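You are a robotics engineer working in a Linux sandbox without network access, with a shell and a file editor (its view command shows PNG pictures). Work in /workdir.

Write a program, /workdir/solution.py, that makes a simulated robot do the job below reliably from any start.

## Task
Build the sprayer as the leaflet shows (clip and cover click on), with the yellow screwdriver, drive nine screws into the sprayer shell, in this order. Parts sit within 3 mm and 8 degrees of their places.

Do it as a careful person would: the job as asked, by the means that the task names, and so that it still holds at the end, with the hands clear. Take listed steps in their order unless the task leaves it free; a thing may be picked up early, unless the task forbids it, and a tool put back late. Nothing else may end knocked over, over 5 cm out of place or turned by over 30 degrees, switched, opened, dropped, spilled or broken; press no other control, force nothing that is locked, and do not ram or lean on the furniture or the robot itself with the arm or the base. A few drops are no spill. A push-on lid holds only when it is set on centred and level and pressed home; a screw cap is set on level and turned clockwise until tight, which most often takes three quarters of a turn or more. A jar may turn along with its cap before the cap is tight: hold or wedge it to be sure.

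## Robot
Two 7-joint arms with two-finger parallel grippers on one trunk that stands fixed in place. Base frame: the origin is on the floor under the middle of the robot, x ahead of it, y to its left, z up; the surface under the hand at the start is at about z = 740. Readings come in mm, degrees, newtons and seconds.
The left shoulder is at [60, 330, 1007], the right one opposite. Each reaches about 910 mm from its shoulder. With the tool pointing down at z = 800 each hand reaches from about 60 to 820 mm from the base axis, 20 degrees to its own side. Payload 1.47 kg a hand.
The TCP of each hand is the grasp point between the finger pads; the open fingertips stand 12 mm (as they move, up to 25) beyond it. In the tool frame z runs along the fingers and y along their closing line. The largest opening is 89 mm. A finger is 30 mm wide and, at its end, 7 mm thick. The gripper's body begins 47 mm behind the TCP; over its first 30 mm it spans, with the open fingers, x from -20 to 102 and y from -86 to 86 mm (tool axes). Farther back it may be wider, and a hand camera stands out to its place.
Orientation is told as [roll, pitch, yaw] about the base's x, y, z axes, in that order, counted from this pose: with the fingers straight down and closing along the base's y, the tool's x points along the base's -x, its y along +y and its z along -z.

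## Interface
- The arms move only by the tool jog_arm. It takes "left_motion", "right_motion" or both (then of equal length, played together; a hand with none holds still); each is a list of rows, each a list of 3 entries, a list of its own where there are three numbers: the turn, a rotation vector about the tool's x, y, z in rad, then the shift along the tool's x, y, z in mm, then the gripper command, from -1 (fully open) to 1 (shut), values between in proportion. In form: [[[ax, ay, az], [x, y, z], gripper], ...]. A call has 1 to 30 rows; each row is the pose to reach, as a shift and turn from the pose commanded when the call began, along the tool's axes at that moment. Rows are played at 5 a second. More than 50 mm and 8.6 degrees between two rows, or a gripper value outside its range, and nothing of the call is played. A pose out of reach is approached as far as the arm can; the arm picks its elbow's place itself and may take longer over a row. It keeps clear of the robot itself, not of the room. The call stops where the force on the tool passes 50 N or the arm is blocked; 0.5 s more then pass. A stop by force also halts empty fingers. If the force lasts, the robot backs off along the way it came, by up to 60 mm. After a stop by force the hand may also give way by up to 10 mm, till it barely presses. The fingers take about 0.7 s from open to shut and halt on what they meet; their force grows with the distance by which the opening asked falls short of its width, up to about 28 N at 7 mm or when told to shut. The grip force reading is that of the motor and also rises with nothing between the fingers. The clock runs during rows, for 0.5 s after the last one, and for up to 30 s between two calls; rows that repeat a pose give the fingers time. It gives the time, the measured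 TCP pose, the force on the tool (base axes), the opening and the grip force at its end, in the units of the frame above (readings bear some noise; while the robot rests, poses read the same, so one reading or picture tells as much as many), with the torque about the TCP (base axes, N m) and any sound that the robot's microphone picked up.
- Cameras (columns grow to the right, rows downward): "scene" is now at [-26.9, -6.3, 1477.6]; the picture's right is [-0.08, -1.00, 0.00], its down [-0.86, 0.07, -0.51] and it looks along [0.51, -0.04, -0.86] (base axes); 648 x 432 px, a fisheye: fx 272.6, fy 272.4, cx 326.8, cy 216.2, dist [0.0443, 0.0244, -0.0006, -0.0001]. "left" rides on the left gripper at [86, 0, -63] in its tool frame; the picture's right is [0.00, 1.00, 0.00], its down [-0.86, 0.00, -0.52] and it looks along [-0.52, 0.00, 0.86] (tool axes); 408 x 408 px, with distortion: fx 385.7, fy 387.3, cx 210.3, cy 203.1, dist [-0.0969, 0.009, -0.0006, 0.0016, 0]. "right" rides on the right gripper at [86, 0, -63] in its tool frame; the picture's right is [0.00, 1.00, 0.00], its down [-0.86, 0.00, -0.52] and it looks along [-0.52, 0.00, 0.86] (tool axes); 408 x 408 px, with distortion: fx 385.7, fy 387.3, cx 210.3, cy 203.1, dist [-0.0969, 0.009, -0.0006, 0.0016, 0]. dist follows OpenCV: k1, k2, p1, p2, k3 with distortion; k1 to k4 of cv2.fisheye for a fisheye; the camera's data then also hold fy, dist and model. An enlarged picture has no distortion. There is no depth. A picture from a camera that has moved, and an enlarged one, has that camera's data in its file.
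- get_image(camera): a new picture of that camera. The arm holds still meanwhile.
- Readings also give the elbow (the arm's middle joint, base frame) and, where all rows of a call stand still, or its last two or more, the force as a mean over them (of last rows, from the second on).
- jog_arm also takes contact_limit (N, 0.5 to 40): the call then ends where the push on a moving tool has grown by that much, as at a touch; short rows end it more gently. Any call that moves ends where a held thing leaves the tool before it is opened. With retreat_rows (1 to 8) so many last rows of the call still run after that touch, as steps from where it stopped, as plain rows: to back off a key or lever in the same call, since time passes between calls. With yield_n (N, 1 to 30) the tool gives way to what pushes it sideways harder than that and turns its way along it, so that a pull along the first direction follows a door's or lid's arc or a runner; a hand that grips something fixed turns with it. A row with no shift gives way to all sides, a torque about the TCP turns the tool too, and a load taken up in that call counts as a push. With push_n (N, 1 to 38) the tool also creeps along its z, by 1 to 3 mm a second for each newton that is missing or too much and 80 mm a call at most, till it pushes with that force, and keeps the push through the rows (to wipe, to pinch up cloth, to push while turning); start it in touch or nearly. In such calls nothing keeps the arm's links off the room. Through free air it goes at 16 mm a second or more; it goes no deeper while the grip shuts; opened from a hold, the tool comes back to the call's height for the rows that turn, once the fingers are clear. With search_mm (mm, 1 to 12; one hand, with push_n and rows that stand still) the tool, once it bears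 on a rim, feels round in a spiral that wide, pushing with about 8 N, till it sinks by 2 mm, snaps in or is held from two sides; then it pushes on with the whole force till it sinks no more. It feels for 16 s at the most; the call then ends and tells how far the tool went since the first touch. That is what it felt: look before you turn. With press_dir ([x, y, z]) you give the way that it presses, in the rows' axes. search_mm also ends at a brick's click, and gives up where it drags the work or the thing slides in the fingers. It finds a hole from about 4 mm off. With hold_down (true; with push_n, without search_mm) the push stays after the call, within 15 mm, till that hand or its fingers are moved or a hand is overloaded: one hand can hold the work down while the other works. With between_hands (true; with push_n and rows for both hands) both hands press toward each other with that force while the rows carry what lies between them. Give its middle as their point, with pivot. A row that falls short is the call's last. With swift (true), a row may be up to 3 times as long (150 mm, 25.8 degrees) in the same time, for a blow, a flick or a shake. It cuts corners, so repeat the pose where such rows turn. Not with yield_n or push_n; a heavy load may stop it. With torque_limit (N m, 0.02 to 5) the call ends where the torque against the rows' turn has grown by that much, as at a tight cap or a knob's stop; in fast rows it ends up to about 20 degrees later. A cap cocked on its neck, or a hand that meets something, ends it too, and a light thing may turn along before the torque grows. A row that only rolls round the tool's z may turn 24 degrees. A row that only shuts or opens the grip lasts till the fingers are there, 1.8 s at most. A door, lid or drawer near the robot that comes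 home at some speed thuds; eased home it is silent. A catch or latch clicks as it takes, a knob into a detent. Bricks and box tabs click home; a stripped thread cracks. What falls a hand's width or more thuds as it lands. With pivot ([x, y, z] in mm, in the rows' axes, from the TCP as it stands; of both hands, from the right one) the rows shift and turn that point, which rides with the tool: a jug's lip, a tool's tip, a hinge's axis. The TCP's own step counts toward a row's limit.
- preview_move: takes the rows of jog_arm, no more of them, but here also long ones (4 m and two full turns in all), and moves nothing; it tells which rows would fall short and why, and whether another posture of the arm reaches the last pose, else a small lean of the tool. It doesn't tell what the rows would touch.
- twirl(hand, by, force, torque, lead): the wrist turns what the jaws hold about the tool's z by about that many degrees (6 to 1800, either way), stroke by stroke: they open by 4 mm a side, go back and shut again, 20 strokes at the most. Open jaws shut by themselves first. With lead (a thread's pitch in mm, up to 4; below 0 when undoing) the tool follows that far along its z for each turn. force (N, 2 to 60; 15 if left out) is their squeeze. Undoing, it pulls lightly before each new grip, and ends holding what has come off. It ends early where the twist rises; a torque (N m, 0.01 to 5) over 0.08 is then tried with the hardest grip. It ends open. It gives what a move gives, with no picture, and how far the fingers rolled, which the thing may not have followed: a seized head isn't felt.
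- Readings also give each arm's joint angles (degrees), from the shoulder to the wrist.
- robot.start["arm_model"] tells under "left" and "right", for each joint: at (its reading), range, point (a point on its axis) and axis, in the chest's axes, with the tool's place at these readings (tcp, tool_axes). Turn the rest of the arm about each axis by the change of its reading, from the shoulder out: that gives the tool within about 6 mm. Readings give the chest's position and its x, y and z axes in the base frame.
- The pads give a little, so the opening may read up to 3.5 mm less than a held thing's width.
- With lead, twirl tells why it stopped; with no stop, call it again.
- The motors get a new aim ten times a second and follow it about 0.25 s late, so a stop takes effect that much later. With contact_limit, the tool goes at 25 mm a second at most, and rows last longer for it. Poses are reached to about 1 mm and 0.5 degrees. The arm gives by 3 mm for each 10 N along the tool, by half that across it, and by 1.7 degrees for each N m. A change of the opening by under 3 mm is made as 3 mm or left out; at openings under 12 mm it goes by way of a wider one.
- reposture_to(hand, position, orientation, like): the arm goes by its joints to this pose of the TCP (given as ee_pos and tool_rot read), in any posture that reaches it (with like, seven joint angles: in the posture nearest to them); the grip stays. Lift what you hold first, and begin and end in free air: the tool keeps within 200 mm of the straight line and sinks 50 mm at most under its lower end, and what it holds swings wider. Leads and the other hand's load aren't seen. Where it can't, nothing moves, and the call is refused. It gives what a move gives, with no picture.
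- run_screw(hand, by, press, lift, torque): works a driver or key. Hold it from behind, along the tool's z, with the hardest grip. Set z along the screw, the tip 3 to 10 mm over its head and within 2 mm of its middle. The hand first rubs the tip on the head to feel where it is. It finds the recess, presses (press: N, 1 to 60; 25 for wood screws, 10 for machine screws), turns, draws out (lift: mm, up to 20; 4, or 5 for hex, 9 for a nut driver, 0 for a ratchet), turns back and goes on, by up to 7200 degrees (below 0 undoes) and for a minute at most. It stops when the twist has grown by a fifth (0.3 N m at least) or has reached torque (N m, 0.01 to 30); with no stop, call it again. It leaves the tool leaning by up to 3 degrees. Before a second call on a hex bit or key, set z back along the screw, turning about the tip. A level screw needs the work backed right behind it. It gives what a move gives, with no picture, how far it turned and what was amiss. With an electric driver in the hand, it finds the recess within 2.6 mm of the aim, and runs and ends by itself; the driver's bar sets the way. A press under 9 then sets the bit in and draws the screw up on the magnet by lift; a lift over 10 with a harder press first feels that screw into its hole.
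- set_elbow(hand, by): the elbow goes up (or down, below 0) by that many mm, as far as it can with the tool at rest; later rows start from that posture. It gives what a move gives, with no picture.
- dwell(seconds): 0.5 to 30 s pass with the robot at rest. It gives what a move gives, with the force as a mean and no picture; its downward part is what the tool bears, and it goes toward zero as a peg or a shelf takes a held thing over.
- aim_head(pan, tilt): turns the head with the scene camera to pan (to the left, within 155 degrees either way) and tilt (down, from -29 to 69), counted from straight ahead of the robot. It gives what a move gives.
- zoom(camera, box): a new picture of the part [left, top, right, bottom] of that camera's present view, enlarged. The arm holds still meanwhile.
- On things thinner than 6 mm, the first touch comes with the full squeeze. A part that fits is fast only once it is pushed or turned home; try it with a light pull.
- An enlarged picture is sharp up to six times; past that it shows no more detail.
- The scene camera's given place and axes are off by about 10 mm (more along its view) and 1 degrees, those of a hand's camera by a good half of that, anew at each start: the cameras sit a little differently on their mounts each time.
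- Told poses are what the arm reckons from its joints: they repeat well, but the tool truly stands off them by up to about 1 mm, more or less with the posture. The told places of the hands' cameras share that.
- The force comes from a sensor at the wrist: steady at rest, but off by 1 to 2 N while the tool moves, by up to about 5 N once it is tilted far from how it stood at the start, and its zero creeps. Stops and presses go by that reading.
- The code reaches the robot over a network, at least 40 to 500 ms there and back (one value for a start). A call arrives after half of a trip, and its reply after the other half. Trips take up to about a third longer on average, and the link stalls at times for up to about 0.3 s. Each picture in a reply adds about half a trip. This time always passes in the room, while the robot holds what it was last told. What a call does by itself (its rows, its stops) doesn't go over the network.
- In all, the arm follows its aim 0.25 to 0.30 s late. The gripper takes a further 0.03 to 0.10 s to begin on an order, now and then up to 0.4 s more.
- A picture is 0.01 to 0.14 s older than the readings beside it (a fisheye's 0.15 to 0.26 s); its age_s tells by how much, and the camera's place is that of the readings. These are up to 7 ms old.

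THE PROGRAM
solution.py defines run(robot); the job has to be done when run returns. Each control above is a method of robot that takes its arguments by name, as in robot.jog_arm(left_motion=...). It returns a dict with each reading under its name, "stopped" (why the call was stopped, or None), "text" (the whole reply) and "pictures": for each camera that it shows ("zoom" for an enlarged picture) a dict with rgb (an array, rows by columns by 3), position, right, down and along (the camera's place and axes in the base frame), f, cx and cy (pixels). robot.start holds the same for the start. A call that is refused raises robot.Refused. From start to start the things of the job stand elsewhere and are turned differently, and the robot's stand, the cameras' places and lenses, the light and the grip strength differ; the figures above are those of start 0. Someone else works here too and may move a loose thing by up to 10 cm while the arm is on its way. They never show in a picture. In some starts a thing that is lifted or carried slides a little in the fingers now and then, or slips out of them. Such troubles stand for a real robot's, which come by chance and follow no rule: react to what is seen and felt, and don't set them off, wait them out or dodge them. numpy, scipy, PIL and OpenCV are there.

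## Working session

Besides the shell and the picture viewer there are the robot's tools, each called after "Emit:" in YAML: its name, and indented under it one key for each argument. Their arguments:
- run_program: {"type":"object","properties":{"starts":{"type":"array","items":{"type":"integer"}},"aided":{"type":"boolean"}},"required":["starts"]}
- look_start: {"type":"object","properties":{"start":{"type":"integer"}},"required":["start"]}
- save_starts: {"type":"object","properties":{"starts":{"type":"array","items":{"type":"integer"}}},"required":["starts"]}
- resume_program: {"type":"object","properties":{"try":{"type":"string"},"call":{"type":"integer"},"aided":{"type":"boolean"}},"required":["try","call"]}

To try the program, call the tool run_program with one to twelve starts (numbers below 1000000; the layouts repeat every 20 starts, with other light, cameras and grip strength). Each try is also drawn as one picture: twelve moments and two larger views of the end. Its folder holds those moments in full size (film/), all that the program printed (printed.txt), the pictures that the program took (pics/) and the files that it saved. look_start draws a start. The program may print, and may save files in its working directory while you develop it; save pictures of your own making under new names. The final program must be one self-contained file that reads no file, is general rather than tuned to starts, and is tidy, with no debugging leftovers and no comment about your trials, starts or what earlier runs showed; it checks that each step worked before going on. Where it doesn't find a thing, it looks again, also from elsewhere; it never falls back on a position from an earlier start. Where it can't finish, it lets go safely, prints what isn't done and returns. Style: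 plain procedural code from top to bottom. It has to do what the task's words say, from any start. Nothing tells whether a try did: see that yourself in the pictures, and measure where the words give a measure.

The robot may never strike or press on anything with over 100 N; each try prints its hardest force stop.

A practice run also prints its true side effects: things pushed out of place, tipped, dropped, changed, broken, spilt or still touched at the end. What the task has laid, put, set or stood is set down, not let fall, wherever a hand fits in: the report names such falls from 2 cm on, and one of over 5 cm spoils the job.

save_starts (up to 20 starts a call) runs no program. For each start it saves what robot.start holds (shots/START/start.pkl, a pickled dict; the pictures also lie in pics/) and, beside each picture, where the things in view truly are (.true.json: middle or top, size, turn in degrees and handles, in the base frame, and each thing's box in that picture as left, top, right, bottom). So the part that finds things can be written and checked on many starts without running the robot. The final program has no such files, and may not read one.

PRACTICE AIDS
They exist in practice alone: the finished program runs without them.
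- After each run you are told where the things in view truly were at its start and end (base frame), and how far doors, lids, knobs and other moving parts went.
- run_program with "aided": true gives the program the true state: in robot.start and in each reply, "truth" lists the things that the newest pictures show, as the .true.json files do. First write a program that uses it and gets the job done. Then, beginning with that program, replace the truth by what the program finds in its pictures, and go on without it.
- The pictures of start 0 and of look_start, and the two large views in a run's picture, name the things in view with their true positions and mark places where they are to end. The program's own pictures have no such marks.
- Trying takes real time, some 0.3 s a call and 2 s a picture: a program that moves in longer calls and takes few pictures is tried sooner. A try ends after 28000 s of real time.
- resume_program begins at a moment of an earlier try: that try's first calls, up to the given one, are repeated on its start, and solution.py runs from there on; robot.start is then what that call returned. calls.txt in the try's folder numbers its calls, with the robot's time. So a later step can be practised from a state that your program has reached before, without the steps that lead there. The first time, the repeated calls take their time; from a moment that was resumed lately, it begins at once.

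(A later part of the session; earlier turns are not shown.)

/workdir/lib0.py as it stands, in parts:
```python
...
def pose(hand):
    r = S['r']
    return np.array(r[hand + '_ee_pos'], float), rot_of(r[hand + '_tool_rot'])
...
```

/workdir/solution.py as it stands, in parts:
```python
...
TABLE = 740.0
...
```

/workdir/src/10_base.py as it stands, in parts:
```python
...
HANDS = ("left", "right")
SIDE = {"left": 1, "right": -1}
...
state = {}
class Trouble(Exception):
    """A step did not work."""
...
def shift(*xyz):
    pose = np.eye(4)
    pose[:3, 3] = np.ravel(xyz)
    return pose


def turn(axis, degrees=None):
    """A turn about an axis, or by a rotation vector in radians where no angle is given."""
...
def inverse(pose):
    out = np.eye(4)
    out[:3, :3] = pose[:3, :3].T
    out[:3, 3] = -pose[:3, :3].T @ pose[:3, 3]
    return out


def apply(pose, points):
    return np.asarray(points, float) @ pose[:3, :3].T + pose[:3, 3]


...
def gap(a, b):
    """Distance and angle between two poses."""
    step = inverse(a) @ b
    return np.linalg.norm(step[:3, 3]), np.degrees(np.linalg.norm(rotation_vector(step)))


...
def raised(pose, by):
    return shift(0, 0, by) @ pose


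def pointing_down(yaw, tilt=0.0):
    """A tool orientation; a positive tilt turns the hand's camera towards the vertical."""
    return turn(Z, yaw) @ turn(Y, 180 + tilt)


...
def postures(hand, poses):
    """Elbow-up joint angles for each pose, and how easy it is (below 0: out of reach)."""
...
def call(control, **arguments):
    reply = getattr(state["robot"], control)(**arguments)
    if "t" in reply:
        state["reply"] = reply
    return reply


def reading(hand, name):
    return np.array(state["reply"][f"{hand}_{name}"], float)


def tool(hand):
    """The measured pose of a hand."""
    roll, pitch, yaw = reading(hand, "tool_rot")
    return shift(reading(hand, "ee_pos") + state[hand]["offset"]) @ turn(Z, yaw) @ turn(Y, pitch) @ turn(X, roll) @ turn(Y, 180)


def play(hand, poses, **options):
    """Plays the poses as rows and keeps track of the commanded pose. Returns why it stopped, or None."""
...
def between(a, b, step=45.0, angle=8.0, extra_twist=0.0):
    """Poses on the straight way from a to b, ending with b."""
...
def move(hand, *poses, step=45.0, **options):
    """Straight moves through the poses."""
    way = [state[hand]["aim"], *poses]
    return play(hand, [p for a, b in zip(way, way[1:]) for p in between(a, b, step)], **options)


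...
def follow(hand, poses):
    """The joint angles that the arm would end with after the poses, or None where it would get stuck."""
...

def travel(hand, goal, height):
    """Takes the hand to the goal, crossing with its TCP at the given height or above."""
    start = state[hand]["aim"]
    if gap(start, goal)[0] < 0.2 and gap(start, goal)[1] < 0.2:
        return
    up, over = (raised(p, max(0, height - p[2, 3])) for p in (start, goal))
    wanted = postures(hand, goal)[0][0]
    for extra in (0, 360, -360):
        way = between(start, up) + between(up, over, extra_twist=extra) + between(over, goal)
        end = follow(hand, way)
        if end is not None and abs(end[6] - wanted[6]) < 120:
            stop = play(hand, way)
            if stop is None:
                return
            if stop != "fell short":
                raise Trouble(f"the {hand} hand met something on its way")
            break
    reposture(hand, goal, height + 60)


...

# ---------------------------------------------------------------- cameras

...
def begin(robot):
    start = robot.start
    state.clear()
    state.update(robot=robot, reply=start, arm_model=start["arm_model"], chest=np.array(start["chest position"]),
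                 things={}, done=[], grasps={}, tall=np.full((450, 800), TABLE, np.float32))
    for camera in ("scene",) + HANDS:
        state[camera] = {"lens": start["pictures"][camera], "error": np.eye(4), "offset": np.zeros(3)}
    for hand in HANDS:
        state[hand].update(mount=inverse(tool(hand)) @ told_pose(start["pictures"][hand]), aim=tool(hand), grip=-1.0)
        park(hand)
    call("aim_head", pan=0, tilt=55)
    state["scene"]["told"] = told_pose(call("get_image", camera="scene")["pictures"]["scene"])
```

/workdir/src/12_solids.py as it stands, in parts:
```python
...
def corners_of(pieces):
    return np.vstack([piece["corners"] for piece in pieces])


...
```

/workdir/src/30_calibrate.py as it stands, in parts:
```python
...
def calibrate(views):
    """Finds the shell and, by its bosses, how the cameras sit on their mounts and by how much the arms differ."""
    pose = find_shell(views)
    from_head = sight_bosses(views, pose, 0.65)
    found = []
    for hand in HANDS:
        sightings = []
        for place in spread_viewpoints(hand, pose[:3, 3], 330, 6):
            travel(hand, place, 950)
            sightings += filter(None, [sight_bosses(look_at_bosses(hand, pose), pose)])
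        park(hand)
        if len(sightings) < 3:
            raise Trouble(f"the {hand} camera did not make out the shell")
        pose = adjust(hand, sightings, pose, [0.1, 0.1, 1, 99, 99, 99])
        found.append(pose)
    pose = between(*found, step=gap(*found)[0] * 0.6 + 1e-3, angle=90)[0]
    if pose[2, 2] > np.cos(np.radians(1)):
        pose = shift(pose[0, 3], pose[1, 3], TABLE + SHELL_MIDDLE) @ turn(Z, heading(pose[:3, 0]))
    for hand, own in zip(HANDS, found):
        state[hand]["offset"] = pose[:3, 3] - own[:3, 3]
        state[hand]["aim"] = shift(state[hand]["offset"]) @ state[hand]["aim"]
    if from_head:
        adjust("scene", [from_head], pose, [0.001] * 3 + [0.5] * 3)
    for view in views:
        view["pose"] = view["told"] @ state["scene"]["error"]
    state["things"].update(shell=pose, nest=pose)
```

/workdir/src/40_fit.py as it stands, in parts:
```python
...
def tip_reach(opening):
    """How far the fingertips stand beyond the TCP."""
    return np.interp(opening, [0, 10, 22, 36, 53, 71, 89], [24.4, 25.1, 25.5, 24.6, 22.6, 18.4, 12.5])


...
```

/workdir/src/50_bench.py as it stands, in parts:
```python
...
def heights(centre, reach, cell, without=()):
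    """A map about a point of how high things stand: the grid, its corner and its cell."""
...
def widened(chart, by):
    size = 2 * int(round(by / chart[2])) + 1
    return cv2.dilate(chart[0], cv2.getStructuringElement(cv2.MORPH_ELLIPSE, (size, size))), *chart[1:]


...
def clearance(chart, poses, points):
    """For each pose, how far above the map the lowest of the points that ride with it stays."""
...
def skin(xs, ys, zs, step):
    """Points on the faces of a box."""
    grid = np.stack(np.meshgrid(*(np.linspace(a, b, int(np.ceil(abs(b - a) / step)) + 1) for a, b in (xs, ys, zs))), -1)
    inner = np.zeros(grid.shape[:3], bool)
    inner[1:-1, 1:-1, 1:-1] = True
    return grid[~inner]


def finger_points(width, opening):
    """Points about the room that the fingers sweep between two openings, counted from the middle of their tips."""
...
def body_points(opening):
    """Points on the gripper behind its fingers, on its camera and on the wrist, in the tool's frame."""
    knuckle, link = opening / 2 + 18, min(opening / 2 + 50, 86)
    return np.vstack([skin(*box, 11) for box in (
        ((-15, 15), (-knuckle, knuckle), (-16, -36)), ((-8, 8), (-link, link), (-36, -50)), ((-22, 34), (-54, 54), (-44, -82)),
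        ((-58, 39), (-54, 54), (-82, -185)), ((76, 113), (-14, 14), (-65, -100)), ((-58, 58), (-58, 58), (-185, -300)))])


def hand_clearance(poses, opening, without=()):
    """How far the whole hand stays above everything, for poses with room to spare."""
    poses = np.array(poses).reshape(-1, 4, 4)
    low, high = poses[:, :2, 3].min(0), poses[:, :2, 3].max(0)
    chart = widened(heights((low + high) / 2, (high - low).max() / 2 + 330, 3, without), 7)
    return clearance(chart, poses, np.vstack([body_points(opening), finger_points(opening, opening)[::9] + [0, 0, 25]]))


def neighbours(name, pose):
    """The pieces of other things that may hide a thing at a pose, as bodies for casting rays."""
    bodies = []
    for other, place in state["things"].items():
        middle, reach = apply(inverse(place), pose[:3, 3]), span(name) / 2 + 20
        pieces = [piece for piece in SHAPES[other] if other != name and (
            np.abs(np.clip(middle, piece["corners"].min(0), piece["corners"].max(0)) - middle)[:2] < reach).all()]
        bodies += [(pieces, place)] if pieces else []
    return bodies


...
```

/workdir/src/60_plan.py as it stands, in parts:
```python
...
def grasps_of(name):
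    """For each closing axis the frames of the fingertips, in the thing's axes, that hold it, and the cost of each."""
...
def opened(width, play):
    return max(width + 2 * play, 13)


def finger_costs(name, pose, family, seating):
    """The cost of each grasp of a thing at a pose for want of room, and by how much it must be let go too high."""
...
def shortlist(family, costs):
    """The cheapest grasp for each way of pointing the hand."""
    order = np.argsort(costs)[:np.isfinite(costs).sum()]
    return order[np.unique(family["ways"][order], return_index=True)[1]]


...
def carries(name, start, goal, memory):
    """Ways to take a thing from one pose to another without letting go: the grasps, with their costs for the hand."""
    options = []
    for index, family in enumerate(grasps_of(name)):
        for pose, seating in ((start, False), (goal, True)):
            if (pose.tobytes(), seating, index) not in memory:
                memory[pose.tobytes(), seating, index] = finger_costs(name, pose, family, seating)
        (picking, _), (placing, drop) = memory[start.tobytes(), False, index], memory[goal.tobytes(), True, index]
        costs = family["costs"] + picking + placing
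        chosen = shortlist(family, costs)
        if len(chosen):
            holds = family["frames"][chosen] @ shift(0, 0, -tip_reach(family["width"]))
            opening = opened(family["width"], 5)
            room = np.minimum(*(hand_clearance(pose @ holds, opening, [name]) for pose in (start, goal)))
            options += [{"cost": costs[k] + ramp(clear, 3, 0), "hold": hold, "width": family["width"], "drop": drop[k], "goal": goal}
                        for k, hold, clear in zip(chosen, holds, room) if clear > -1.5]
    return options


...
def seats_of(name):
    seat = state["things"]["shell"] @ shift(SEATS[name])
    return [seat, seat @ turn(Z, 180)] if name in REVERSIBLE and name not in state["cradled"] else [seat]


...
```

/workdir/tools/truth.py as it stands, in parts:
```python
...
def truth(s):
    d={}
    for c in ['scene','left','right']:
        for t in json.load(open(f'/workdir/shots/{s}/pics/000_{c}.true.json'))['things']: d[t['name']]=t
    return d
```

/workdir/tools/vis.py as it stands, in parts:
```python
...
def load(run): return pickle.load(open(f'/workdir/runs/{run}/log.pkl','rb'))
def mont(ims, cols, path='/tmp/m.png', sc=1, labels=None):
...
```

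View /workdir/start0/pics/000_scene.png

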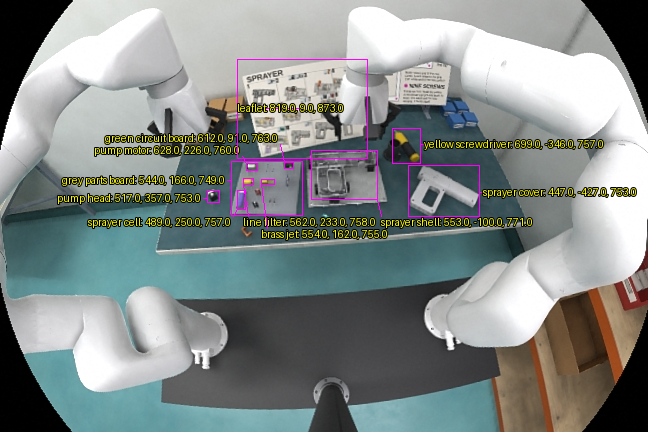

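```bash
cd /workdir; cat tools/vis.py tools/truth.py; cat > /tmp/b.py <<'E'
exec(open('/workdir/tools/lib.py').read())
L=load('011_start0')
print([ (i,v['tag']) for i,v in enumerate(L)])
L=load('010_start7')
print([ (i,v['tag']) for i,v in enumerate(L)])
E
python3 /tmp/b.py; ls /tmp/*.png | head -80
```

```text
import numpy as np, cv2, pickle
def load(run): return pickle.load(open(f'/workdir/runs/{run}/log.pkl','rb'))
def mont(ims, cols, path='/tmp/m.png', sc=1, labels=None):
    ims=[cv2.resize(i,None,fx=sc,fy=sc,interpolation=cv2.INTER_CUBIC if sc>1 else cv2.INTER_AREA) if sc!=1 else i.copy() for i in ims]
    h=max(i.shape[0] for i in ims); w=max(i.shape[1] for i in ims)
    rows=(len(ims)+cols-1)//cols
    M=np.zeros((rows*h,cols*w,3),np.uint8)
    for k,i in enumerate(ims):
        i=np.ascontiguousarray(i)
        if i.ndim==2: i=cv2.cvtColor(i,cv2.COLOR_GRAY2RGB)
        if labels: cv2.putText(i,str(labels[k]),(4,14),0,0.45,(255,255,0),1,cv2.LINE_AA)
        M[(k//cols)*h:(k//cols)*h+i.shape[0],(k%cols)*w:(k%cols)*w+i.shape[1]]=i
    cv2.imwrite(path,M[:,:,::-1])
import json
def truth(s):
    d={}
    for c in ['scene','left','right']:
        for t in json.load(open(f'/workdir/shots/{s}/pics/000_{c}.true.json'))['things']: d[t['name']]=t
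    return d
[(0, 'survey'), (1, 'survey'), (2, 'survey'), (3, 'survey'), (4, 'survey'), (5, 'survey'), (6, 'survey'), (7, 'survey'), (8, 'survey'), (9, 'survey'), (10, 'pump motor 90'), (11, 'pump head 90'), (12, 'green circuit board 90'), (13, 'line filter 90'), (14, 'brass jet 90'), (15, 'blue lamp board 90'), (16, 'red contact 90'), (17, 'black contact 90'), (18, 'sprayer cell 90'), (19, 'orange motor clip 90'), (20, 'green circuit board 0'), (21, 'blue lamp board 0'), (22, 'pump motor 90'), (23, 'pump head 90'), (24, 'green circuit board 90'), (25, 'line filter 90'), (26, 'brass jet 90'), (27, 'blue lamp board 90'), (28, 'red contact 90'), (29, 'black contact 90'), (30, 'sprayer cell 90'), (31, 'orange motor clip 90'), (32, 'pump head 180'), (33, 'line filter 180'), (34, 'brass jet 180'), (35, 'blue lamp board 180'), (36, 'red contact 180'), (37, 'black contact 180'), (38, 'sprayer cell 180'), (39, 'orange motor clip 180'), (40, 'pump motor 270'), (41, 'pump head 270'), (42, 'green circuit board 270'), (43, 'line filter 270'), (44, 'brass jet 270'), (45, 'blue lamp board 270'), (46, 'red contact 270'), (47, 'black contact 270'), (48, 'sprayer cell 270'), (49, 'orange motor clip 270'), (50, 'teal micro switch 90'), (51, 'yellow screwdriver 90'), (52, 'sprayer cover 90'), (53, 'teal micro switch 0'), (54, 'teal micro switch 90'), (55, 'yellow screwdriver 90'), (56, 'sprayer cover 90'), (57, 'teal micro switch 180'), (58, 'sprayer cover 180'), (59, 'teal micro switch 270'), (60, 'yellow screwdriver 270'), (61, 'sprayer cover 270'), (62, 'state')]
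[(0, 'survey'), (1, 'survey'), (2, 'survey'), (3, 'survey'), (4, 'survey'), (5, 'survey'), (6, 'survey'), (7, 'survey'), (8, 'survey'), (9, 'survey'), (10, 'seat 0 -90 31'), (11, 'seat 1 -90 31'), (12, 'seat 2 -90 31'), (13, 'seat 3 -90 31'), (14, 'seat 4 -90 31'), (15, 'seat 5 -90 31'), (16, 'seat 6 -90 31'), (17, 'seat 7 -90 31'), (18, 'seat 0 -90 -5'), (19, 'seat 1 -90 -5'), (20, 'seat 2 -90 -5'), (21, 'seat 3 -90 -5'), (22, 'seat 4 -90 -5'), (23, 'seat 5 -90 -5'), (24, 'seat 6 -90 -5'), (25, 'seat 7 -90 -5'), (26, 'seat 0 -180 -5'), (27, 'seat 1 -180 -5'), (28, 'seat 2 -180 -5'), (29, 'seat 3 -180 -5'), (30, 'seat 4 -180 -5'), (31, 'seat 5 -180 -5'), (32, 'seat 6 -180 -5'), (33, 'seat 7 -180 -5'), (34, 'seat 0 -270 -5'), (35, 'seat 1 -270 -5'), (36, 'seat 2 -270 -5'), (37, 'seat 3 -270 -5'), (38, 'seat 4 -270 -5'), (39, 'seat 5 -270 -5'), (40, 'seat 6 -270 -5'), (41, 'seat 7 -270 -5'), (42, 'seat 0 0 -5'), (43, 'seat 1 0 -5'), (44, 'seat 2 0 -5'), (45, 'seat 3 0 -5'), (46, 'seat 4 0 -5'), (47, 'seat 5 0 -5'), (48, 'seat 6 0 -5'), (49, 'seat 7 0 -5'), (50, 'seat 0 -45 10'), (51, 'seat 1 -45 10'), (52, 'seat 2 -45 10'), (53, 'seat 3 -45 10'), (54, 'seat 4 -45 10'), (55, 'seat 5 -45 10'), (56, 'seat 6 -45 10'), (57, 'seat 7 -45 10'), (58, 'seat 0 -135 10'), (59, 'seat 1 -135 10'), (60, 'seat 2 -135 10'), (61, 'seat 3 -135 10'), (62, 'seat 4 -135 10'), (63, 'seat 5 -135 10'), (64, 'seat 6 -135 10'), (65, 'seat 7 -135 10'), (66, 'whole 0 -5'), (67, 'whole 0 -5'), (68, 'whole 0 -5'), (69, 'whole 0 -5'), (70, 'whole -90 31'), (71, 'whole -90 31'), (72, 'whole -90 31'), (73, 'whole -90 31'), (74, 'state')]
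/tmp/m.png
/tmp/m2.png
/tmp/m3.png
```

```bash
cd /workdir; cat > /tmp/b.py <<'E'
exec(open('/workdir/tools/lib.py').read())
L=load('010_start7')
mont([L[i]['rgb'] for i in (10,11,12,13,14,15,16,17)],4,'/tmp/m.png',0.7)
print(L[10]['rgb'].shape)
L=load('011_start0')
mont([L[i]['rgb'] for i in (10,13,14,15,12,16,18,19)],4,'/tmp/m2.png',0.7)
E
python3 /tmp/b.py
```

```text
(408, 408, 3)
```

View /tmp/m.png

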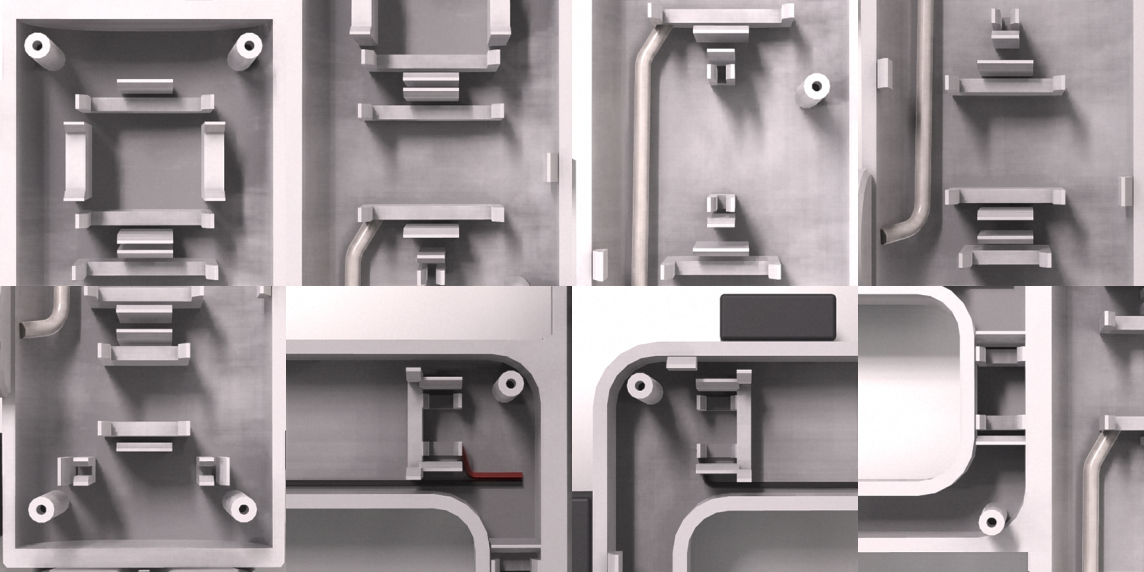

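View /tmp/m2.png

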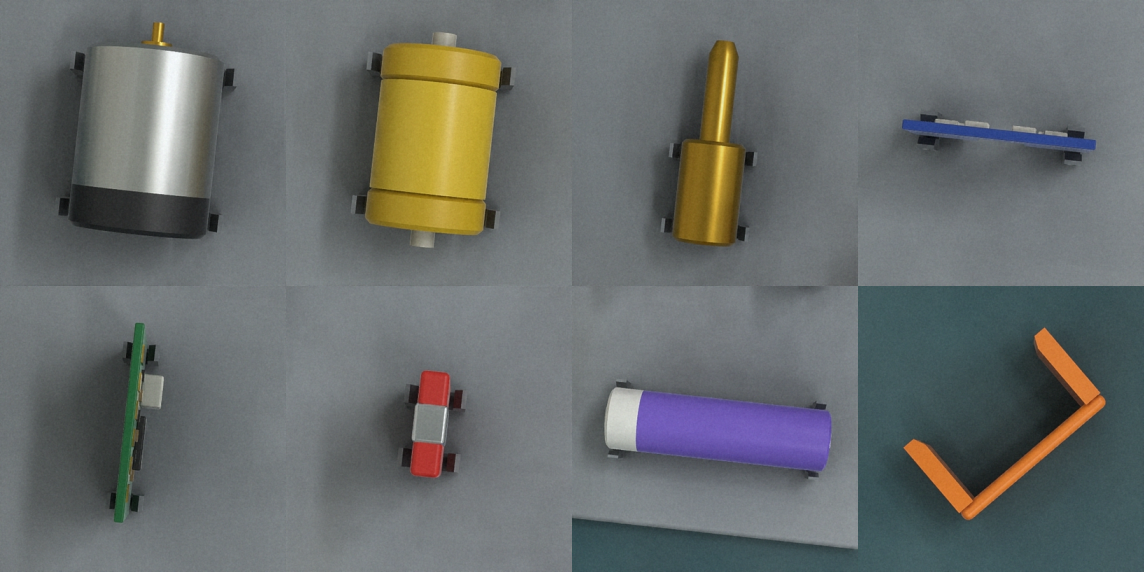

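```bash
cd /workdir; cat > /tmp/b.py <<'E'
exec(open('/workdir/tools/lib.py').read())
from truth import truth
import time
def say(*a): pass
st=load('011_start0')[-1]['state']
for k in ('arm_model','chest'): state[k]=st[k]
state['grasps']={}
s=0
T=truth(s); c=T['sprayer shell']['centre'] if s!=1 else [453,-50]
S=shift(c[0],c[1],771.65)@turn(Z,-90); b=T['grey parts board']; B=shift(b['centre'][0],b['centre'][1],746)@turn(Z,b['yaw'])
state.update(things={'shell':S,'nest':S,'board':B},tall=np.full((450, 800), TABLE, np.float32),cradled=set(CRADLES))
state['things'].update({n:B@shift(CRADLES[n]) for n in CRADLES})
for n in SEATS:
    if n in ('motor','jet','lamp'):
        p=state['things'][n]; g=seats_of(n)[0]
        for fam in grasps_of(n):
            a,_=finger_costs(n,p,fam,False); b,d=finger_costs(n,g,fam,True)
            print(n,fam['width'],len(a),np.isfinite(a).sum(),np.isfinite(b).sum(),np.isfinite(a+b).sum())
            c=fam['costs']+a+b
            ch=shortlist(fam,c)
            holds=fam['frames'][ch]@shift(0,0,-tip_reach(fam['width']))
            if len(ch):
                op=opened(fam['width'],5)
                print(fam['ways'][ch]//2,c[ch],hand_clearance(p@holds,op,[n]),hand_clearance(g@holds,op,[n]),sep='\n')
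    if n!='cover': state['things'][n]=S@shift(SEATS[n])
E
OMP_NUM_THREADS=1 python3 /tmp/b.py
```

```text
motor 30.5 5258 1794 538 538
[215 215 220 220 225 225 230 230 235 235 240 240 245 245 250 250 255 255 260 260 265 265 270 270 275 275 280 280 285 285 290 290 295 295 300 300 305 305 310 310 315 315
 320 320 325 325]
[6.36 6.36 5.26 5.26 4.49 4.49 3.95 3.95 3.49 3.49 2.93 2.93 2.71 2.71 2.35 2.35 2.19 2.19 2.05 2.05 1.82 1.82 1.56 1.56 1.82 1.82 2.05 2.05 2.19 2.19 2.36 2.36 2.7
 2.7  2.93 2.93 3.5  3.5  3.95 3.95 4.56 4.56 5.26 5.26 6.39 6.39]
[ -8.84   5.31   3.02   6.16   6.99   6.99   5.84   5.84   6.79   6.79   2.21   2.21   2.95   2.95   2.66   2.66   3.64   3.64   4.6    4.6    5.28   5.28   4.95   4.95
   5.28   5.28   4.6    4.6    3.64   3.64   2.66   2.66   2.95   2.95   2.21   2.21   6.79   6.79   5.84  -0.88   6.99 -10.98   6.16 -22.98   5.31 -34.84]
[ -6.1   -6.1   -1.72  -1.72  -0.4   -0.4   -5.06  -5.06  -3.98  -3.98  -6.69  -6.69  -5.59  -5.59  -9.52  -9.52  -8.42  -8.42  -7.33  -7.33  -7.62  -7.62  -7.45  -7.45
  -7.62  -7.62  -3.68  -3.68  -8.42  -8.42  -9.52  -9.52  -5.59  -5.59  -6.69  -6.69   0.28   0.28  -5.06  -5.06  -0.4  -14.68  -1.72 -26.68  -3.12 -38.54]
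motor 24 37140 1028 110 88
[120 120 125 125 130 130 135 135 140 140 145 145 150 150 155 155 160 160 170 170 180 180 210 210 215 215 220 220 225 225 230 230 235 235 240 240 245 245]
[7.   7.   6.6  6.6  6.59 6.59 6.13 6.13 5.78 5.78 5.51 5.51 5.39 5.39 5.33 5.33 5.24 5.24 4.7  4.7  3.72 3.72 5.41 5.41 5.48 5.48 5.78 5.78 6.12 6.12 6.57 6.57 6.59
 6.59 6.99 6.99 7.5  7.5 ]
[-24.28   0.64 -13.19   0.96  -1.21   1.93   2.33   2.33   2.73   2.73   2.77   2.77   2.27   2.27   2.68   2.68   2.21   2.21   1.13   1.13   2.37   2.37   3.14   3.14
   3.59  -3.54   2.73 -15.99   2.33 -27.64   1.93 -39.21   0.96 -51.19  -6.15 -62.28 -15.58 -72.61]
[-43.63  -4.69 -32.54  -4.86 -20.56  -4.36  -8.99  -4.42  -4.47  -4.47  -4.49  -4.49  -4.49  -4.49  -3.57  -3.57  -3.51  -3.51  -2.87  -2.87 -10.03 -10.03  -3.63  -3.63
  -3.67  -3.67  -4.47  -4.47  -4.42  -9.64  -4.36 -21.21  -4.86 -32.19  -4.69 -43.28 -10.58 -53.61]
jet 14 34832 108 448 96
[120 120 125 125 130 130 135 135 140 140 145 145 150 150 155 155 160 160 210 210 215 215 220 220 225 225 230 230 235 235 240 240 245 245]
[6.91 6.91 5.94 5.94 4.92 4.92 4.51 4.51 4.42 4.42 4.42 4.42 4.57 4.57 4.58 4.58 4.72 4.72 5.18 5.18 4.63 4.63 4.58 4.58 4.78 4.78 5.27 5.27 5.65 5.65 6.28 6.28 7.09
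 7.09]
[-28.85  -1.76 -17.7   -1.86  -6.3   -1.95  -2.02  -2.02  -2.07  -2.07  -2.1   -2.1   -1.25  -1.25  -1.2   -1.2   -1.22  -1.22  -1.25  -1.25  -1.28  -1.28  -2.07  -2.07
  -2.02  -2.02  -1.95  -6.82  -2.44 -18.27  -1.76 -34.85 -10.   -45.25]
[-56.95  -5.42 -45.8   -5.   -34.4   -4.64 -22.73  -4.35 -11.1   -4.12  -3.96  -3.96  -3.    -3.    -3.74  -3.74  -5.6   -5.6   -3.    -3.    -3.14  -3.14  -4.12  -4.12
  -2.52  -2.52  -2.45  -2.45  -2.94  -2.94  -2.93  -5.2   -7.59 -15.6 ]
lamp 1.6 47994 6184 816 816
[215 215 220 220 225 225 230 230 235 235 240 240 245 245 250 250 255 255 260 260 265 265 270 270 275 275 280 280 285 285 290 290 295 295 300 300 305 305 310 310 315 315
 320 320 325 325]
[5.33 5.33 4.68 4.68 4.2  4.2  3.72 3.72 3.6  3.6  3.07 3.07 2.82 2.82 2.49 2.49 2.   2.   1.69 1.69 1.59 1.59 1.18 1.18 1.59 1.59 1.69 1.69 2.   2.   2.48 2.48 2.82
 2.82 3.07 3.07 3.6  3.6  3.72 3.72 4.22 4.22 4.68 4.68 5.33 5.33]
[-5.23  7.81  6.95  8.65  8.04  8.04  8.14  8.14  8.92  8.92  8.15  8.15  6.    6.    8.01  8.01  8.11  8.11  9.12  9.12  9.69  9.69  9.51  9.51  9.83  9.83  9.12  9.12
  8.11  8.11  8.01  8.01  6.    6.    8.15  8.15  8.92  8.92  8.14  8.14  8.04  8.04  8.8   6.95  8.1  -5.23]
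[-2.18 -2.18 -1.01 -1.01 -1.3  -1.3  -0.76 -0.76  0.43  0.43  0.05  0.05 -6.1  -6.1  -4.09 -4.09 -3.99 -3.99 -2.98 -2.98 -2.27 -2.27 -2.09 -2.09 -2.27 -2.27 -2.98 -2.98
 -3.99 -3.99 -4.09 -4.09 -6.1  -6.1  -3.95 -3.95  0.43  0.43 -0.76 -0.76 -4.06 -4.06 -1.01 -1.01 -2.18 -2.18]
```

```bash
cd /workdir; python3 - <<'E'
import json
d=json.load(open('shots/0/pics/000_scene.true.json'))
print({k:v for k,v in d.items() if k!='things'})
for t in d['things'][:4]: print(t)
E
cat /tmp/main.py | head -60; ls runs/011_start0; head -c 1500 runs/011_start0/calls.txt
```

```text
{'time_s': 0.0}
{'name': 'pump motor', 'centre': [628.0, 226.0, 760.0], 'size': [24.0, 24.0, 31.0], 'yaw': -107.0, 'tilt': 90, 'foot_top_z': [748.0, 772.0], 'box': [246, 163, 257, 170]}
{'name': 'pump head', 'centre': [517.0, 357.0, 753.0], 'size': [28.0, 26.0, 26.0], 'yaw': 29.0, 'tilt': 0, 'foot_top_z': [740.0, 766.0], 'box': [207, 190, 219, 202]}
{'name': 'green circuit board', 'centre': [612.0, 91.0, 763.0], 'size': [34.0, 6.0, 30.0], 'yaw': -96.0, 'tilt': 0, 'foot_top_z': [748.0, 778.0], 'box': [284, 162, 293, 168]}
{'name': 'line filter', 'centre': [562.0, 233.0, 758.0], 'size': [20.0, 20.0, 30.0], 'yaw': -107.0, 'tilt': 90, 'foot_top_z': [748.0, 768.0], 'box': [243, 178, 253, 184]}
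def run(robot):
    begin(robot)
    for h in HANDS: park(h)
    call("aim_head", pan=0, tilt=55)
    r = call("get_image", camera="scene"); p = r["pictures"]["scene"]; note_truth(r)
    state["scene"].update(lens=p, told=told_pose(p))
    views = survey()
    calibrate(views)
    for h in HANDS: say(h, state[h]['shell'][:3, 3], np.degrees(rotation_vector(state[h]['shell'] @ turn(Z, 90))))
    for v in views: keep(v, 'survey')
    T = {'pump motor': {'centre': [628.0, 226.0, 760.0], 'size': [24.0, 24.0, 31.0]}, 'pump head': {'centre': [517.0, 357.0, 753.0], 'size': [28.0, 26.0, 26.0]}, 'green circuit board': {'centre': [612.0, 91.0, 763.0], 'size': [34.0, 6.0, 30.0]}, 'line filter': {'centre': [562.0, 233.0, 758.0], 'size': [20.0, 20.0, 30.0]}, 'brass jet': {'centre': [554.0, 162.0, 755.0], 'size': [14.0, 14.0, 44.0]}, 'blue lamp board': {'centre': [547.0, 94.0, 761.0], 'size': [2.0, 32.0, 26.0]}, 'red contact': {'centre': [509.0, 192.0, 762.0], 'size': [16.0, 5.0, 28.0]}, 'black contact': {'centre': [459.0, 197.0, 762.0], 'size': [16.0, 5.0, 28.0]}, 'sprayer cell': {'centre': [489.0, 250.0, 757.0], 'size': [18.0, 18.0, 65.0]}, 'teal micro switch': {'centre': [400.0, -25.0, 750.0], 'size': [20.0, 6.0, 21.0]}, 'orange motor clip': {'centre': [373.0, 224.0, 746.0], 'size': [12.0, 32.0, 17.0]}, 'sprayer cover': {'centre': [447.0, -427.0, 753.0], 'size': [222.0, 185.0, 27.0]}, 'yellow screwdriver': {'centre': [699.0, -346.0, 757.0], 'size': [34.0, 34.0, 182.0]}, 'sprayer shell': {'centre': [553.0, -100.0, 771.0], 'size': [222.0, 185.0, 41.0]}, 'grey parts board': {'centre': [544.0, 166.0, 749.0], 'size': [220.0, 225.0, 18.0]}, 'leaflet': {'centre': [819.0, 9.0, 873.0], 'size': [420.0, 193.0, 265.0]}}
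    for hand, names in (('left', ['pump motor','pump head','green circuit board','line filter','brass jet','blue lamp board','red contact','black contact','sprayer cell','orange motor clip']), ('right', ['teal micro switch', 'yellow screwdriver', 'sprayer cover'])):
      for yaw, tilt in [(90, 31), (0, -25), (90, -25), (180, -25), (270, -25)]:
        for n in names:
            pt = np.array(T[n]['centre']); field = max(T[n]['size']) + 18
            goal = viewpoint(hand, pt, 200 if field < 100 else 300, yaw * SIDE[hand], tilt)
            if postures(hand, goal)[1][0] < 0: continue
            travel(hand, goal, 870)
            keep(look(hand, pt, field), f'{n} {yaw}')
      park(hand)
    keep_state(); dump()
calls.txt
film
film.png
log.pkl
out.txt
pics
printed.txt
solution.py
1 3.5 s jog_arm
2 6.9 s jog_arm
3 8.1 s aim_head
4 8.1 s get_image
5 8.2 s zoom
6 8.4 s zoom
7 8.5 s zoom
8 8.6 s zoom
9 8.8 s zoom
10 8.9 s zoom
11 9.0 s zoom
12 9.1 s zoom
13 9.2 s zoom
14 9.4 s zoom
15 15.7 s jog_arm
16 15.9 s zoom
17 16.1 s zoom
18 16.2 s zoom
19 16.3 s zoom
20 20.2 s jog_arm
21 20.3 s zoom
22 20.4 s zoom
23 20.5 s zoom
24 20.7 s zoom
25 23.3 s jog_arm
26 23.4 s zoom
27 23.5 s zoom
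28 23.6 s zoom
29 23.7 s zoom
30 28.1 s jog_arm
31 28.2 s zoom
32 28.3 s zoom
33 28.4 s zoom
34 28.6 s zoom
35 32.4 s jog_arm
36 32.5 s zoom
37 32.6 s zoom
38 32.7 s zoom
39 32.8 s zoom
40 35.5 s jog_arm
41 35.5 s zoom
42 35.7 s zoom
43 35.8 s zoom
44 35.9 s zoom
45 37.0 s jog_arm
46 41.5 s reposture_to
47 42.4 s jog_arm
48 46.0 s jog_arm
49 46.1 s zoom
50 46.2 s zoom
51 46.3 s zoom
52 46.5 s zoom
53 49.4 s jog_arm
54 49.5 s zoom
55 49.6 s zoom
56 49.7 s zoom
57 49.9 s zoom
58 52.8 s jog_arm
59 52.9 s zoom
60 53.0 s zoom
61 53.1 s zoom
62 53.2 s zoom
63 57.5 s jog_arm
64 57.5 s zoom
65 57.6 s zoom
66 57.8 s zoom
67 57.9 s zoom
68 60.3 s jog_arm
69 60.4 s zoom
70 60.5 s zoom
71 60.6 s zoom
72 60.7 s zoom
73 64.3 s jog_arm
74 64.4 s zoom
75 64.5 s zoom
76 64.6 s zoom
77 64.8 s zoom
78 69.6 s jog_arm
79 72.4 s jog_arm
80 75.8 s jog_arm
81 75.9 s zoom
82 77.8 s jog_arm
83 77.9 s zoom
84 80.4 s jog_arm
85 80.5 s zoom
86 82.4 s jog_arm
87 82.5 s zoom
88 84.0 s jog_arm
89 84.0 s zoom
90 85.5 s jog_arm
91 85.6 s zoom
92 87.5 s jog_arm
93 87.5 s zoom
94 89.0 s jog_arm
95 89.2 s zoom
96 
```

```bash
cd /workdir; python3 - <<'E'
import re
p='src/10_base.py'; s=open(p).read()
a=s.index('def travel(hand, goal, height):'); b=s.index('# ---------------------------------------------------------------- cameras')
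s=s[:a]+'''def way_to(hand, goal):
    """Rows that take the hand to the goal, above all that stands between; None where the arm could not follow them."""
    start, wanted = state[hand]["aim"], postures(hand, goal)[0][0]
    for extra in (0, 360, -360):
        lift = max(0, 10 - room_for(hand, [start] + between(start, goal, 10, 4, extra)).min())
        up, over = raised(start, lift), raised(goal, lift)
        way = between(up, over, extra_twist=extra)
        way = between(start, up) + way + between(over, goal) if lift else way
        end = follow(hand, way)
        if end is not None and abs(end[6] - wanted[6]) < 120:
            return way
    return None


def travel(hand, goal):
    """Takes the hand to the goal, directly or else by way of a fresh posture near the robot."""
    if max(gap(state[hand]["aim"], goal)) < 0.1:
        return
    for direct in (True, False):
        way = way_to(hand, goal)
        stop = "fell short" if way is None else play(hand, way)
        if stop is None:
            return
        if stop != "fell short":
            raise Trouble(f"the {hand} hand was stopped on its way: {stop}")
        if direct:
            reposture(hand, goal)
    raise Trouble(f"the {hand} arm cannot get there")


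def reposture(hand, goal):
    """Draws the hand back and turns it by the joints as it will be at the goal, with the elbow up."""
    say("reposture", hand, reading(hand, "joint angles"), postures(hand, goal)[0][0])
    start = state[hand]["aim"]
    near = np.array([400, 250 * SIDE[hand], 980])
    back, turned = (shift(near - pose[:3, 3]) @ pose for pose in (start, goal))
    move(hand, raised(start, max(0, 900 - start[2, 3])))
    move(hand, back)
    angles = Rotation.from_matrix((turned @ turn(Y, 180))[:3, :3]).as_euler("xyz", degrees=True)
    try:
        call("reposture_to", hand=hand, position=(near - state[hand]["offset"]).tolist(), orientation=angles.tolist(),
             like=postures(hand, turned)[0][0].tolist())
    except state["robot"].Refused as refusal:
        raise Trouble(f"the {hand} arm cannot get there") from refusal
    state[hand]["aim"] = turned if gap(turned, tool(hand))[0] < 3 else tool(hand)


def park(hand):
    travel(hand, shift(300, 500 * SIDE[hand], 1050) @ pointing_down(90 * SIDE[hand]))


def take_turn(hand):
    """Gets the other hand out of the way."""
    park(HANDS[hand == "left"])


'''+s[b:]
s=s.replace('aim=tool(hand), grip=-1.0)','aim=tool(hand), grip=-1.0, load=None)')
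open(p,'w').write(s)

p='src/30_calibrate.py'; s=open(p).read()
s=s.replace('travel(hand, place, 950)','travel(hand, place)')
open(p,'w').write(s)

p='src/50_bench.py'; s=open(p).read()
a=s.index('def hand_clearance('); b=s.index('def neighbours(')
s=s[:a]+'''def headroom(poses, points, without=()):
    """For each pose, how far the points that ride with it stay above everything, with room to spare."""
    poses = np.array(poses).reshape(-1, 4, 4)
    low, high = poses[:, :2, 3].min(0), poses[:, :2, 3].max(0)
    return clearance(widened(heights((low + high) / 2, (high - low).max() / 2 + 330, 3, without), 7), poses, points)


def room_for(hand, poses):
    """The headroom of a hand as it is now, with its fingers and its load."""
    opening = float(reading(hand, "gripper_width"))
    points = [body_points(opening), finger_points(opening, opening)[::9] + [0, 0, 25]]
    if state[hand]["load"]:
        name, hold = state[hand]["load"]
        corners = corners_of(SHAPES[name])
        points.append(apply(inverse(hold), skin(*zip(corners.min(0), corners.max(0)), 10)))
    return headroom(poses, np.vstack(points))


'''+s[b:]
open(p,'w').write(s)

p='src/60_plan.py'; s=open(p).read()
s=s.replace('hand_clearance(pose @ holds, opening, [name])','headroom(pose @ holds, body_points(opening), [name])')
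open(p,'w').write(s)
E
OMP_NUM_THREADS=1 timeout 550 python3 /tmp/a.py 0 1 2 3 4 5 6 7 8 9 > /tmp/o1 & OMP_NUM_THREADS=1 timeout 550 python3 /tmp/a.py 10 11 12 13 14 15 16 17 18 19 > /tmp/o2; wait; cat /tmp/o1 /tmp/o2
```

```text
0 motor:L1.6 w30 t0 d0 filter:L3.0 w30 t9 d0 green:R0.7 w1 t4 d0 jet:L4.4 w14 t34 d0 lamp:R1.2 w1 t0 d0 black:R2.6 w16 t0 d0 red:L2.4 w16 t0 d0 cell:L2.1 w18 t0 d1
1 motor:L1.6 w30 t0 d0 filter:L1.8 w30 t0 d0 green:L0.7 w1 t0 d0 jet:L4.2 w14 t25 d0 lamp:R1.2 w1 t0 d0 black:R2.6 w16 t0 d0 red:R2.4 w16 t0 d0 cell:L2.3 w18 t0 d1
2 motor:L1.6 w30 t0 d0 filter:L1.8 w30 t0 d0 green:L0.7 w1 t0 d0 jet:L4.5 w14 t34 d0 lamp:L1.2 w1 t0 d0 black:L2.6 w16 t0 d0 red:L2.4 w16 t0 d0 cell:L2.1 w18 t0 d1
3 motor:L2.1 w30 t9 d0 filter:R2.7 w30 t9 d0 green:R0.8 w1 t4 d0 jet:R4.6 w14 t40 d0 lamp:R1.2 w1 t0 d0 black:R2.6 w16 t0 d0 red:R2.4 w16 t0 d0 cell:L2.1 w18 t0 d1
4 motor:L1.6 w30 t0 d0 filter:R2.2 w30 t4 d0 green:R0.7 w1 t0 d0 jet:L4.4 w14 t34 d0 lamp:R1.2 w1 t0 d0 black:R2.6 w16 t0 d0 red:R2.4 w16 t0 d0 cell:R2.1 w18 t0 d1
5 motor:L1.6 w30 t0 d0 filter:L2.0 w30 t0 d0 green:L0.7 w1 t0 d0 jet:L4.5 w14 t34 d0 lamp:R1.2 w1 t0 d0 black:R2.6 w16 t0 d0 red:R2.4 w16 t0 d0 cell:R2.2 w18 t0 d1
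6 motor:L1.7 w30 t0 d0 filter:R2.1 w30 t4 d0 green:R0.9 w1 t10 d0 jet:R4.4 w14 t40 d0 lamp:R1.2 w1 t0 d0 black:R2.6 w16 t0 d0 red:R2.4 w16 t0 d0 cell:R2.1 w18 t0 d1
7 motor:L1.6 w30 t0 d0 filter:L3.0 w30 t9 d0 green:R0.7 w1 t4 d0 jet:L4.4 w14 t34 d0 lamp:R1.2 w1 t0 d0 black:L2.6 w16 t0 d0 red:L2.4 w16 t0 d0 cell:L2.1 w18 t0 d1
8 motor:L3.3 w30 t20 d0 filter:R3.5 w30 t20 d0 green:R3.8 w1 t44 d0 jet:R4.4 w14 t40 d0 lamp:R1.6 w1 t4 d0 black:L2.6 w16 t0 d0 red:R2.6 w16 t4 d0 cell:L2.3 w18 t0 d1
9 motor:L1.6 w30 t0 d0 filter:L1.9 w30 t0 d0 green:L0.7 w1 t0 d0 jet:L4.5 w14 t34 d0 lamp:R1.2 w1 t0 d0 black:R2.6 w16 t0 d0 red:R2.6 w16 t4 d0 cell:L3.3 w18 t4 d0
10 motor:L1.7 w30 t0 d0 filter:R3.3 w19 t19 d0 green:R0.7 w1 t0 d0 jet:L4.4 w14 t40 d0 lamp:R1.2 w1 t0 d0 black:R2.6 w16 t0 d0 red:L2.4 w16 t0 d0 cell:L2.1 w18 t0 d1
11 motor:L1.6 w30 t0 d0 filter:L1.9 w30 t0 d0 green:L0.7 w1 t0 d0 jet:L4.5 w14 t34 d0 lamp:R1.2 w1 t0 d0 black:R2.6 w16 t0 d0 red:R2.4 w16 t0 d0 cell:L2.6 w18 t0 d1
12 motor:L1.6 w30 t0 d0 filter:L2.0 w30 t0 d0 green:L0.7 w1 t0 d0 jet:L4.5 w14 t34 d0 lamp:R1.2 w1 t0 d0 black:R2.6 w16 t0 d0 red:R2.4 w16 t0 d0 cell:L2.3 w18 t0 d1
13 motor:R1.6 w30 t0 d0 filter:R1.8 w30 t0 d0 green:L0.7 w1 t0 d0 jet:R4.1 w14 t25 d0 lamp:R1.2 w1 t0 d0 black:R2.6 w16 t0 d0 red:R2.4 w16 t0 d0 cell:R2.1 w18 t0 d1
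14 motor:L1.6 w30 t0 d0 filter:L3.1 w30 t9 d0 green:L1.1 w1 t10 d0 jet:L4.3 w14 t25 d0 lamp:R1.7 w1 t9 d0 black:L2.6 w16 t0 d0 red:L2.4 w16 t0 d0 cell:L2.1 w18 t0 d1
15 motor:L1.6 w30 t0 d0 filter:R1.8 w30 t0 d0 green:L0.7 w1 t0 d0 jet:R4.6 w14 t25 d0 lamp:R1.2 w1 t0 d0 black:R2.6 w16 t0 d0 red:R2.4 w16 t0 d0 cell:R2.1 w18 t0 d1
16 motor:L1.6 w30 t0 d0 filter:L2.0 w30 t0 d0 green:L0.7 w1 t0 d0 jet:L4.5 w14 t34 d0 lamp:R1.2 w1 t0 d0 black:R2.6 w16 t0 d0 red:R2.4 w16 t0 d0 cell:R2.1 w18 t0 d1
17 motor:L1.6 w30 t0 d0 filter:L2.0 w30 t0 d0 green:R0.7 w1 t0 d0 jet:L4.8 w14 t25 d0 lamp:R1.2 w1 t0 d0 black:R2.6 w16 t0 d0 red:R2.4 w16 t0 d0 cell:R2.3 w18 t0 d1
18 motor:L1.8 w30 t4 d0 filter:R3.1 w30 t14 d0 green:R1.0 w1 t14 d0 jet:L4.6 w14 t40 d0 lamp:R1.2 w1 t0 d0 black:R2.6 w16 t0 d0 red:L2.4 w16 t0 d0 cell:L2.1 w18 t0 d1
19 motor:L1.8 w30 t4 d0 filter:R4.1 w19 t30 d0 green:L1.6 w1 t20 d0 jet:L4.6 w14 t40 d0 lamp:R1.3 w1 t0 d0 black:R2.6 w16 t0 d0 red:L2.4 w16 t0 d0 cell:L2.1 w18 t0 d1
```

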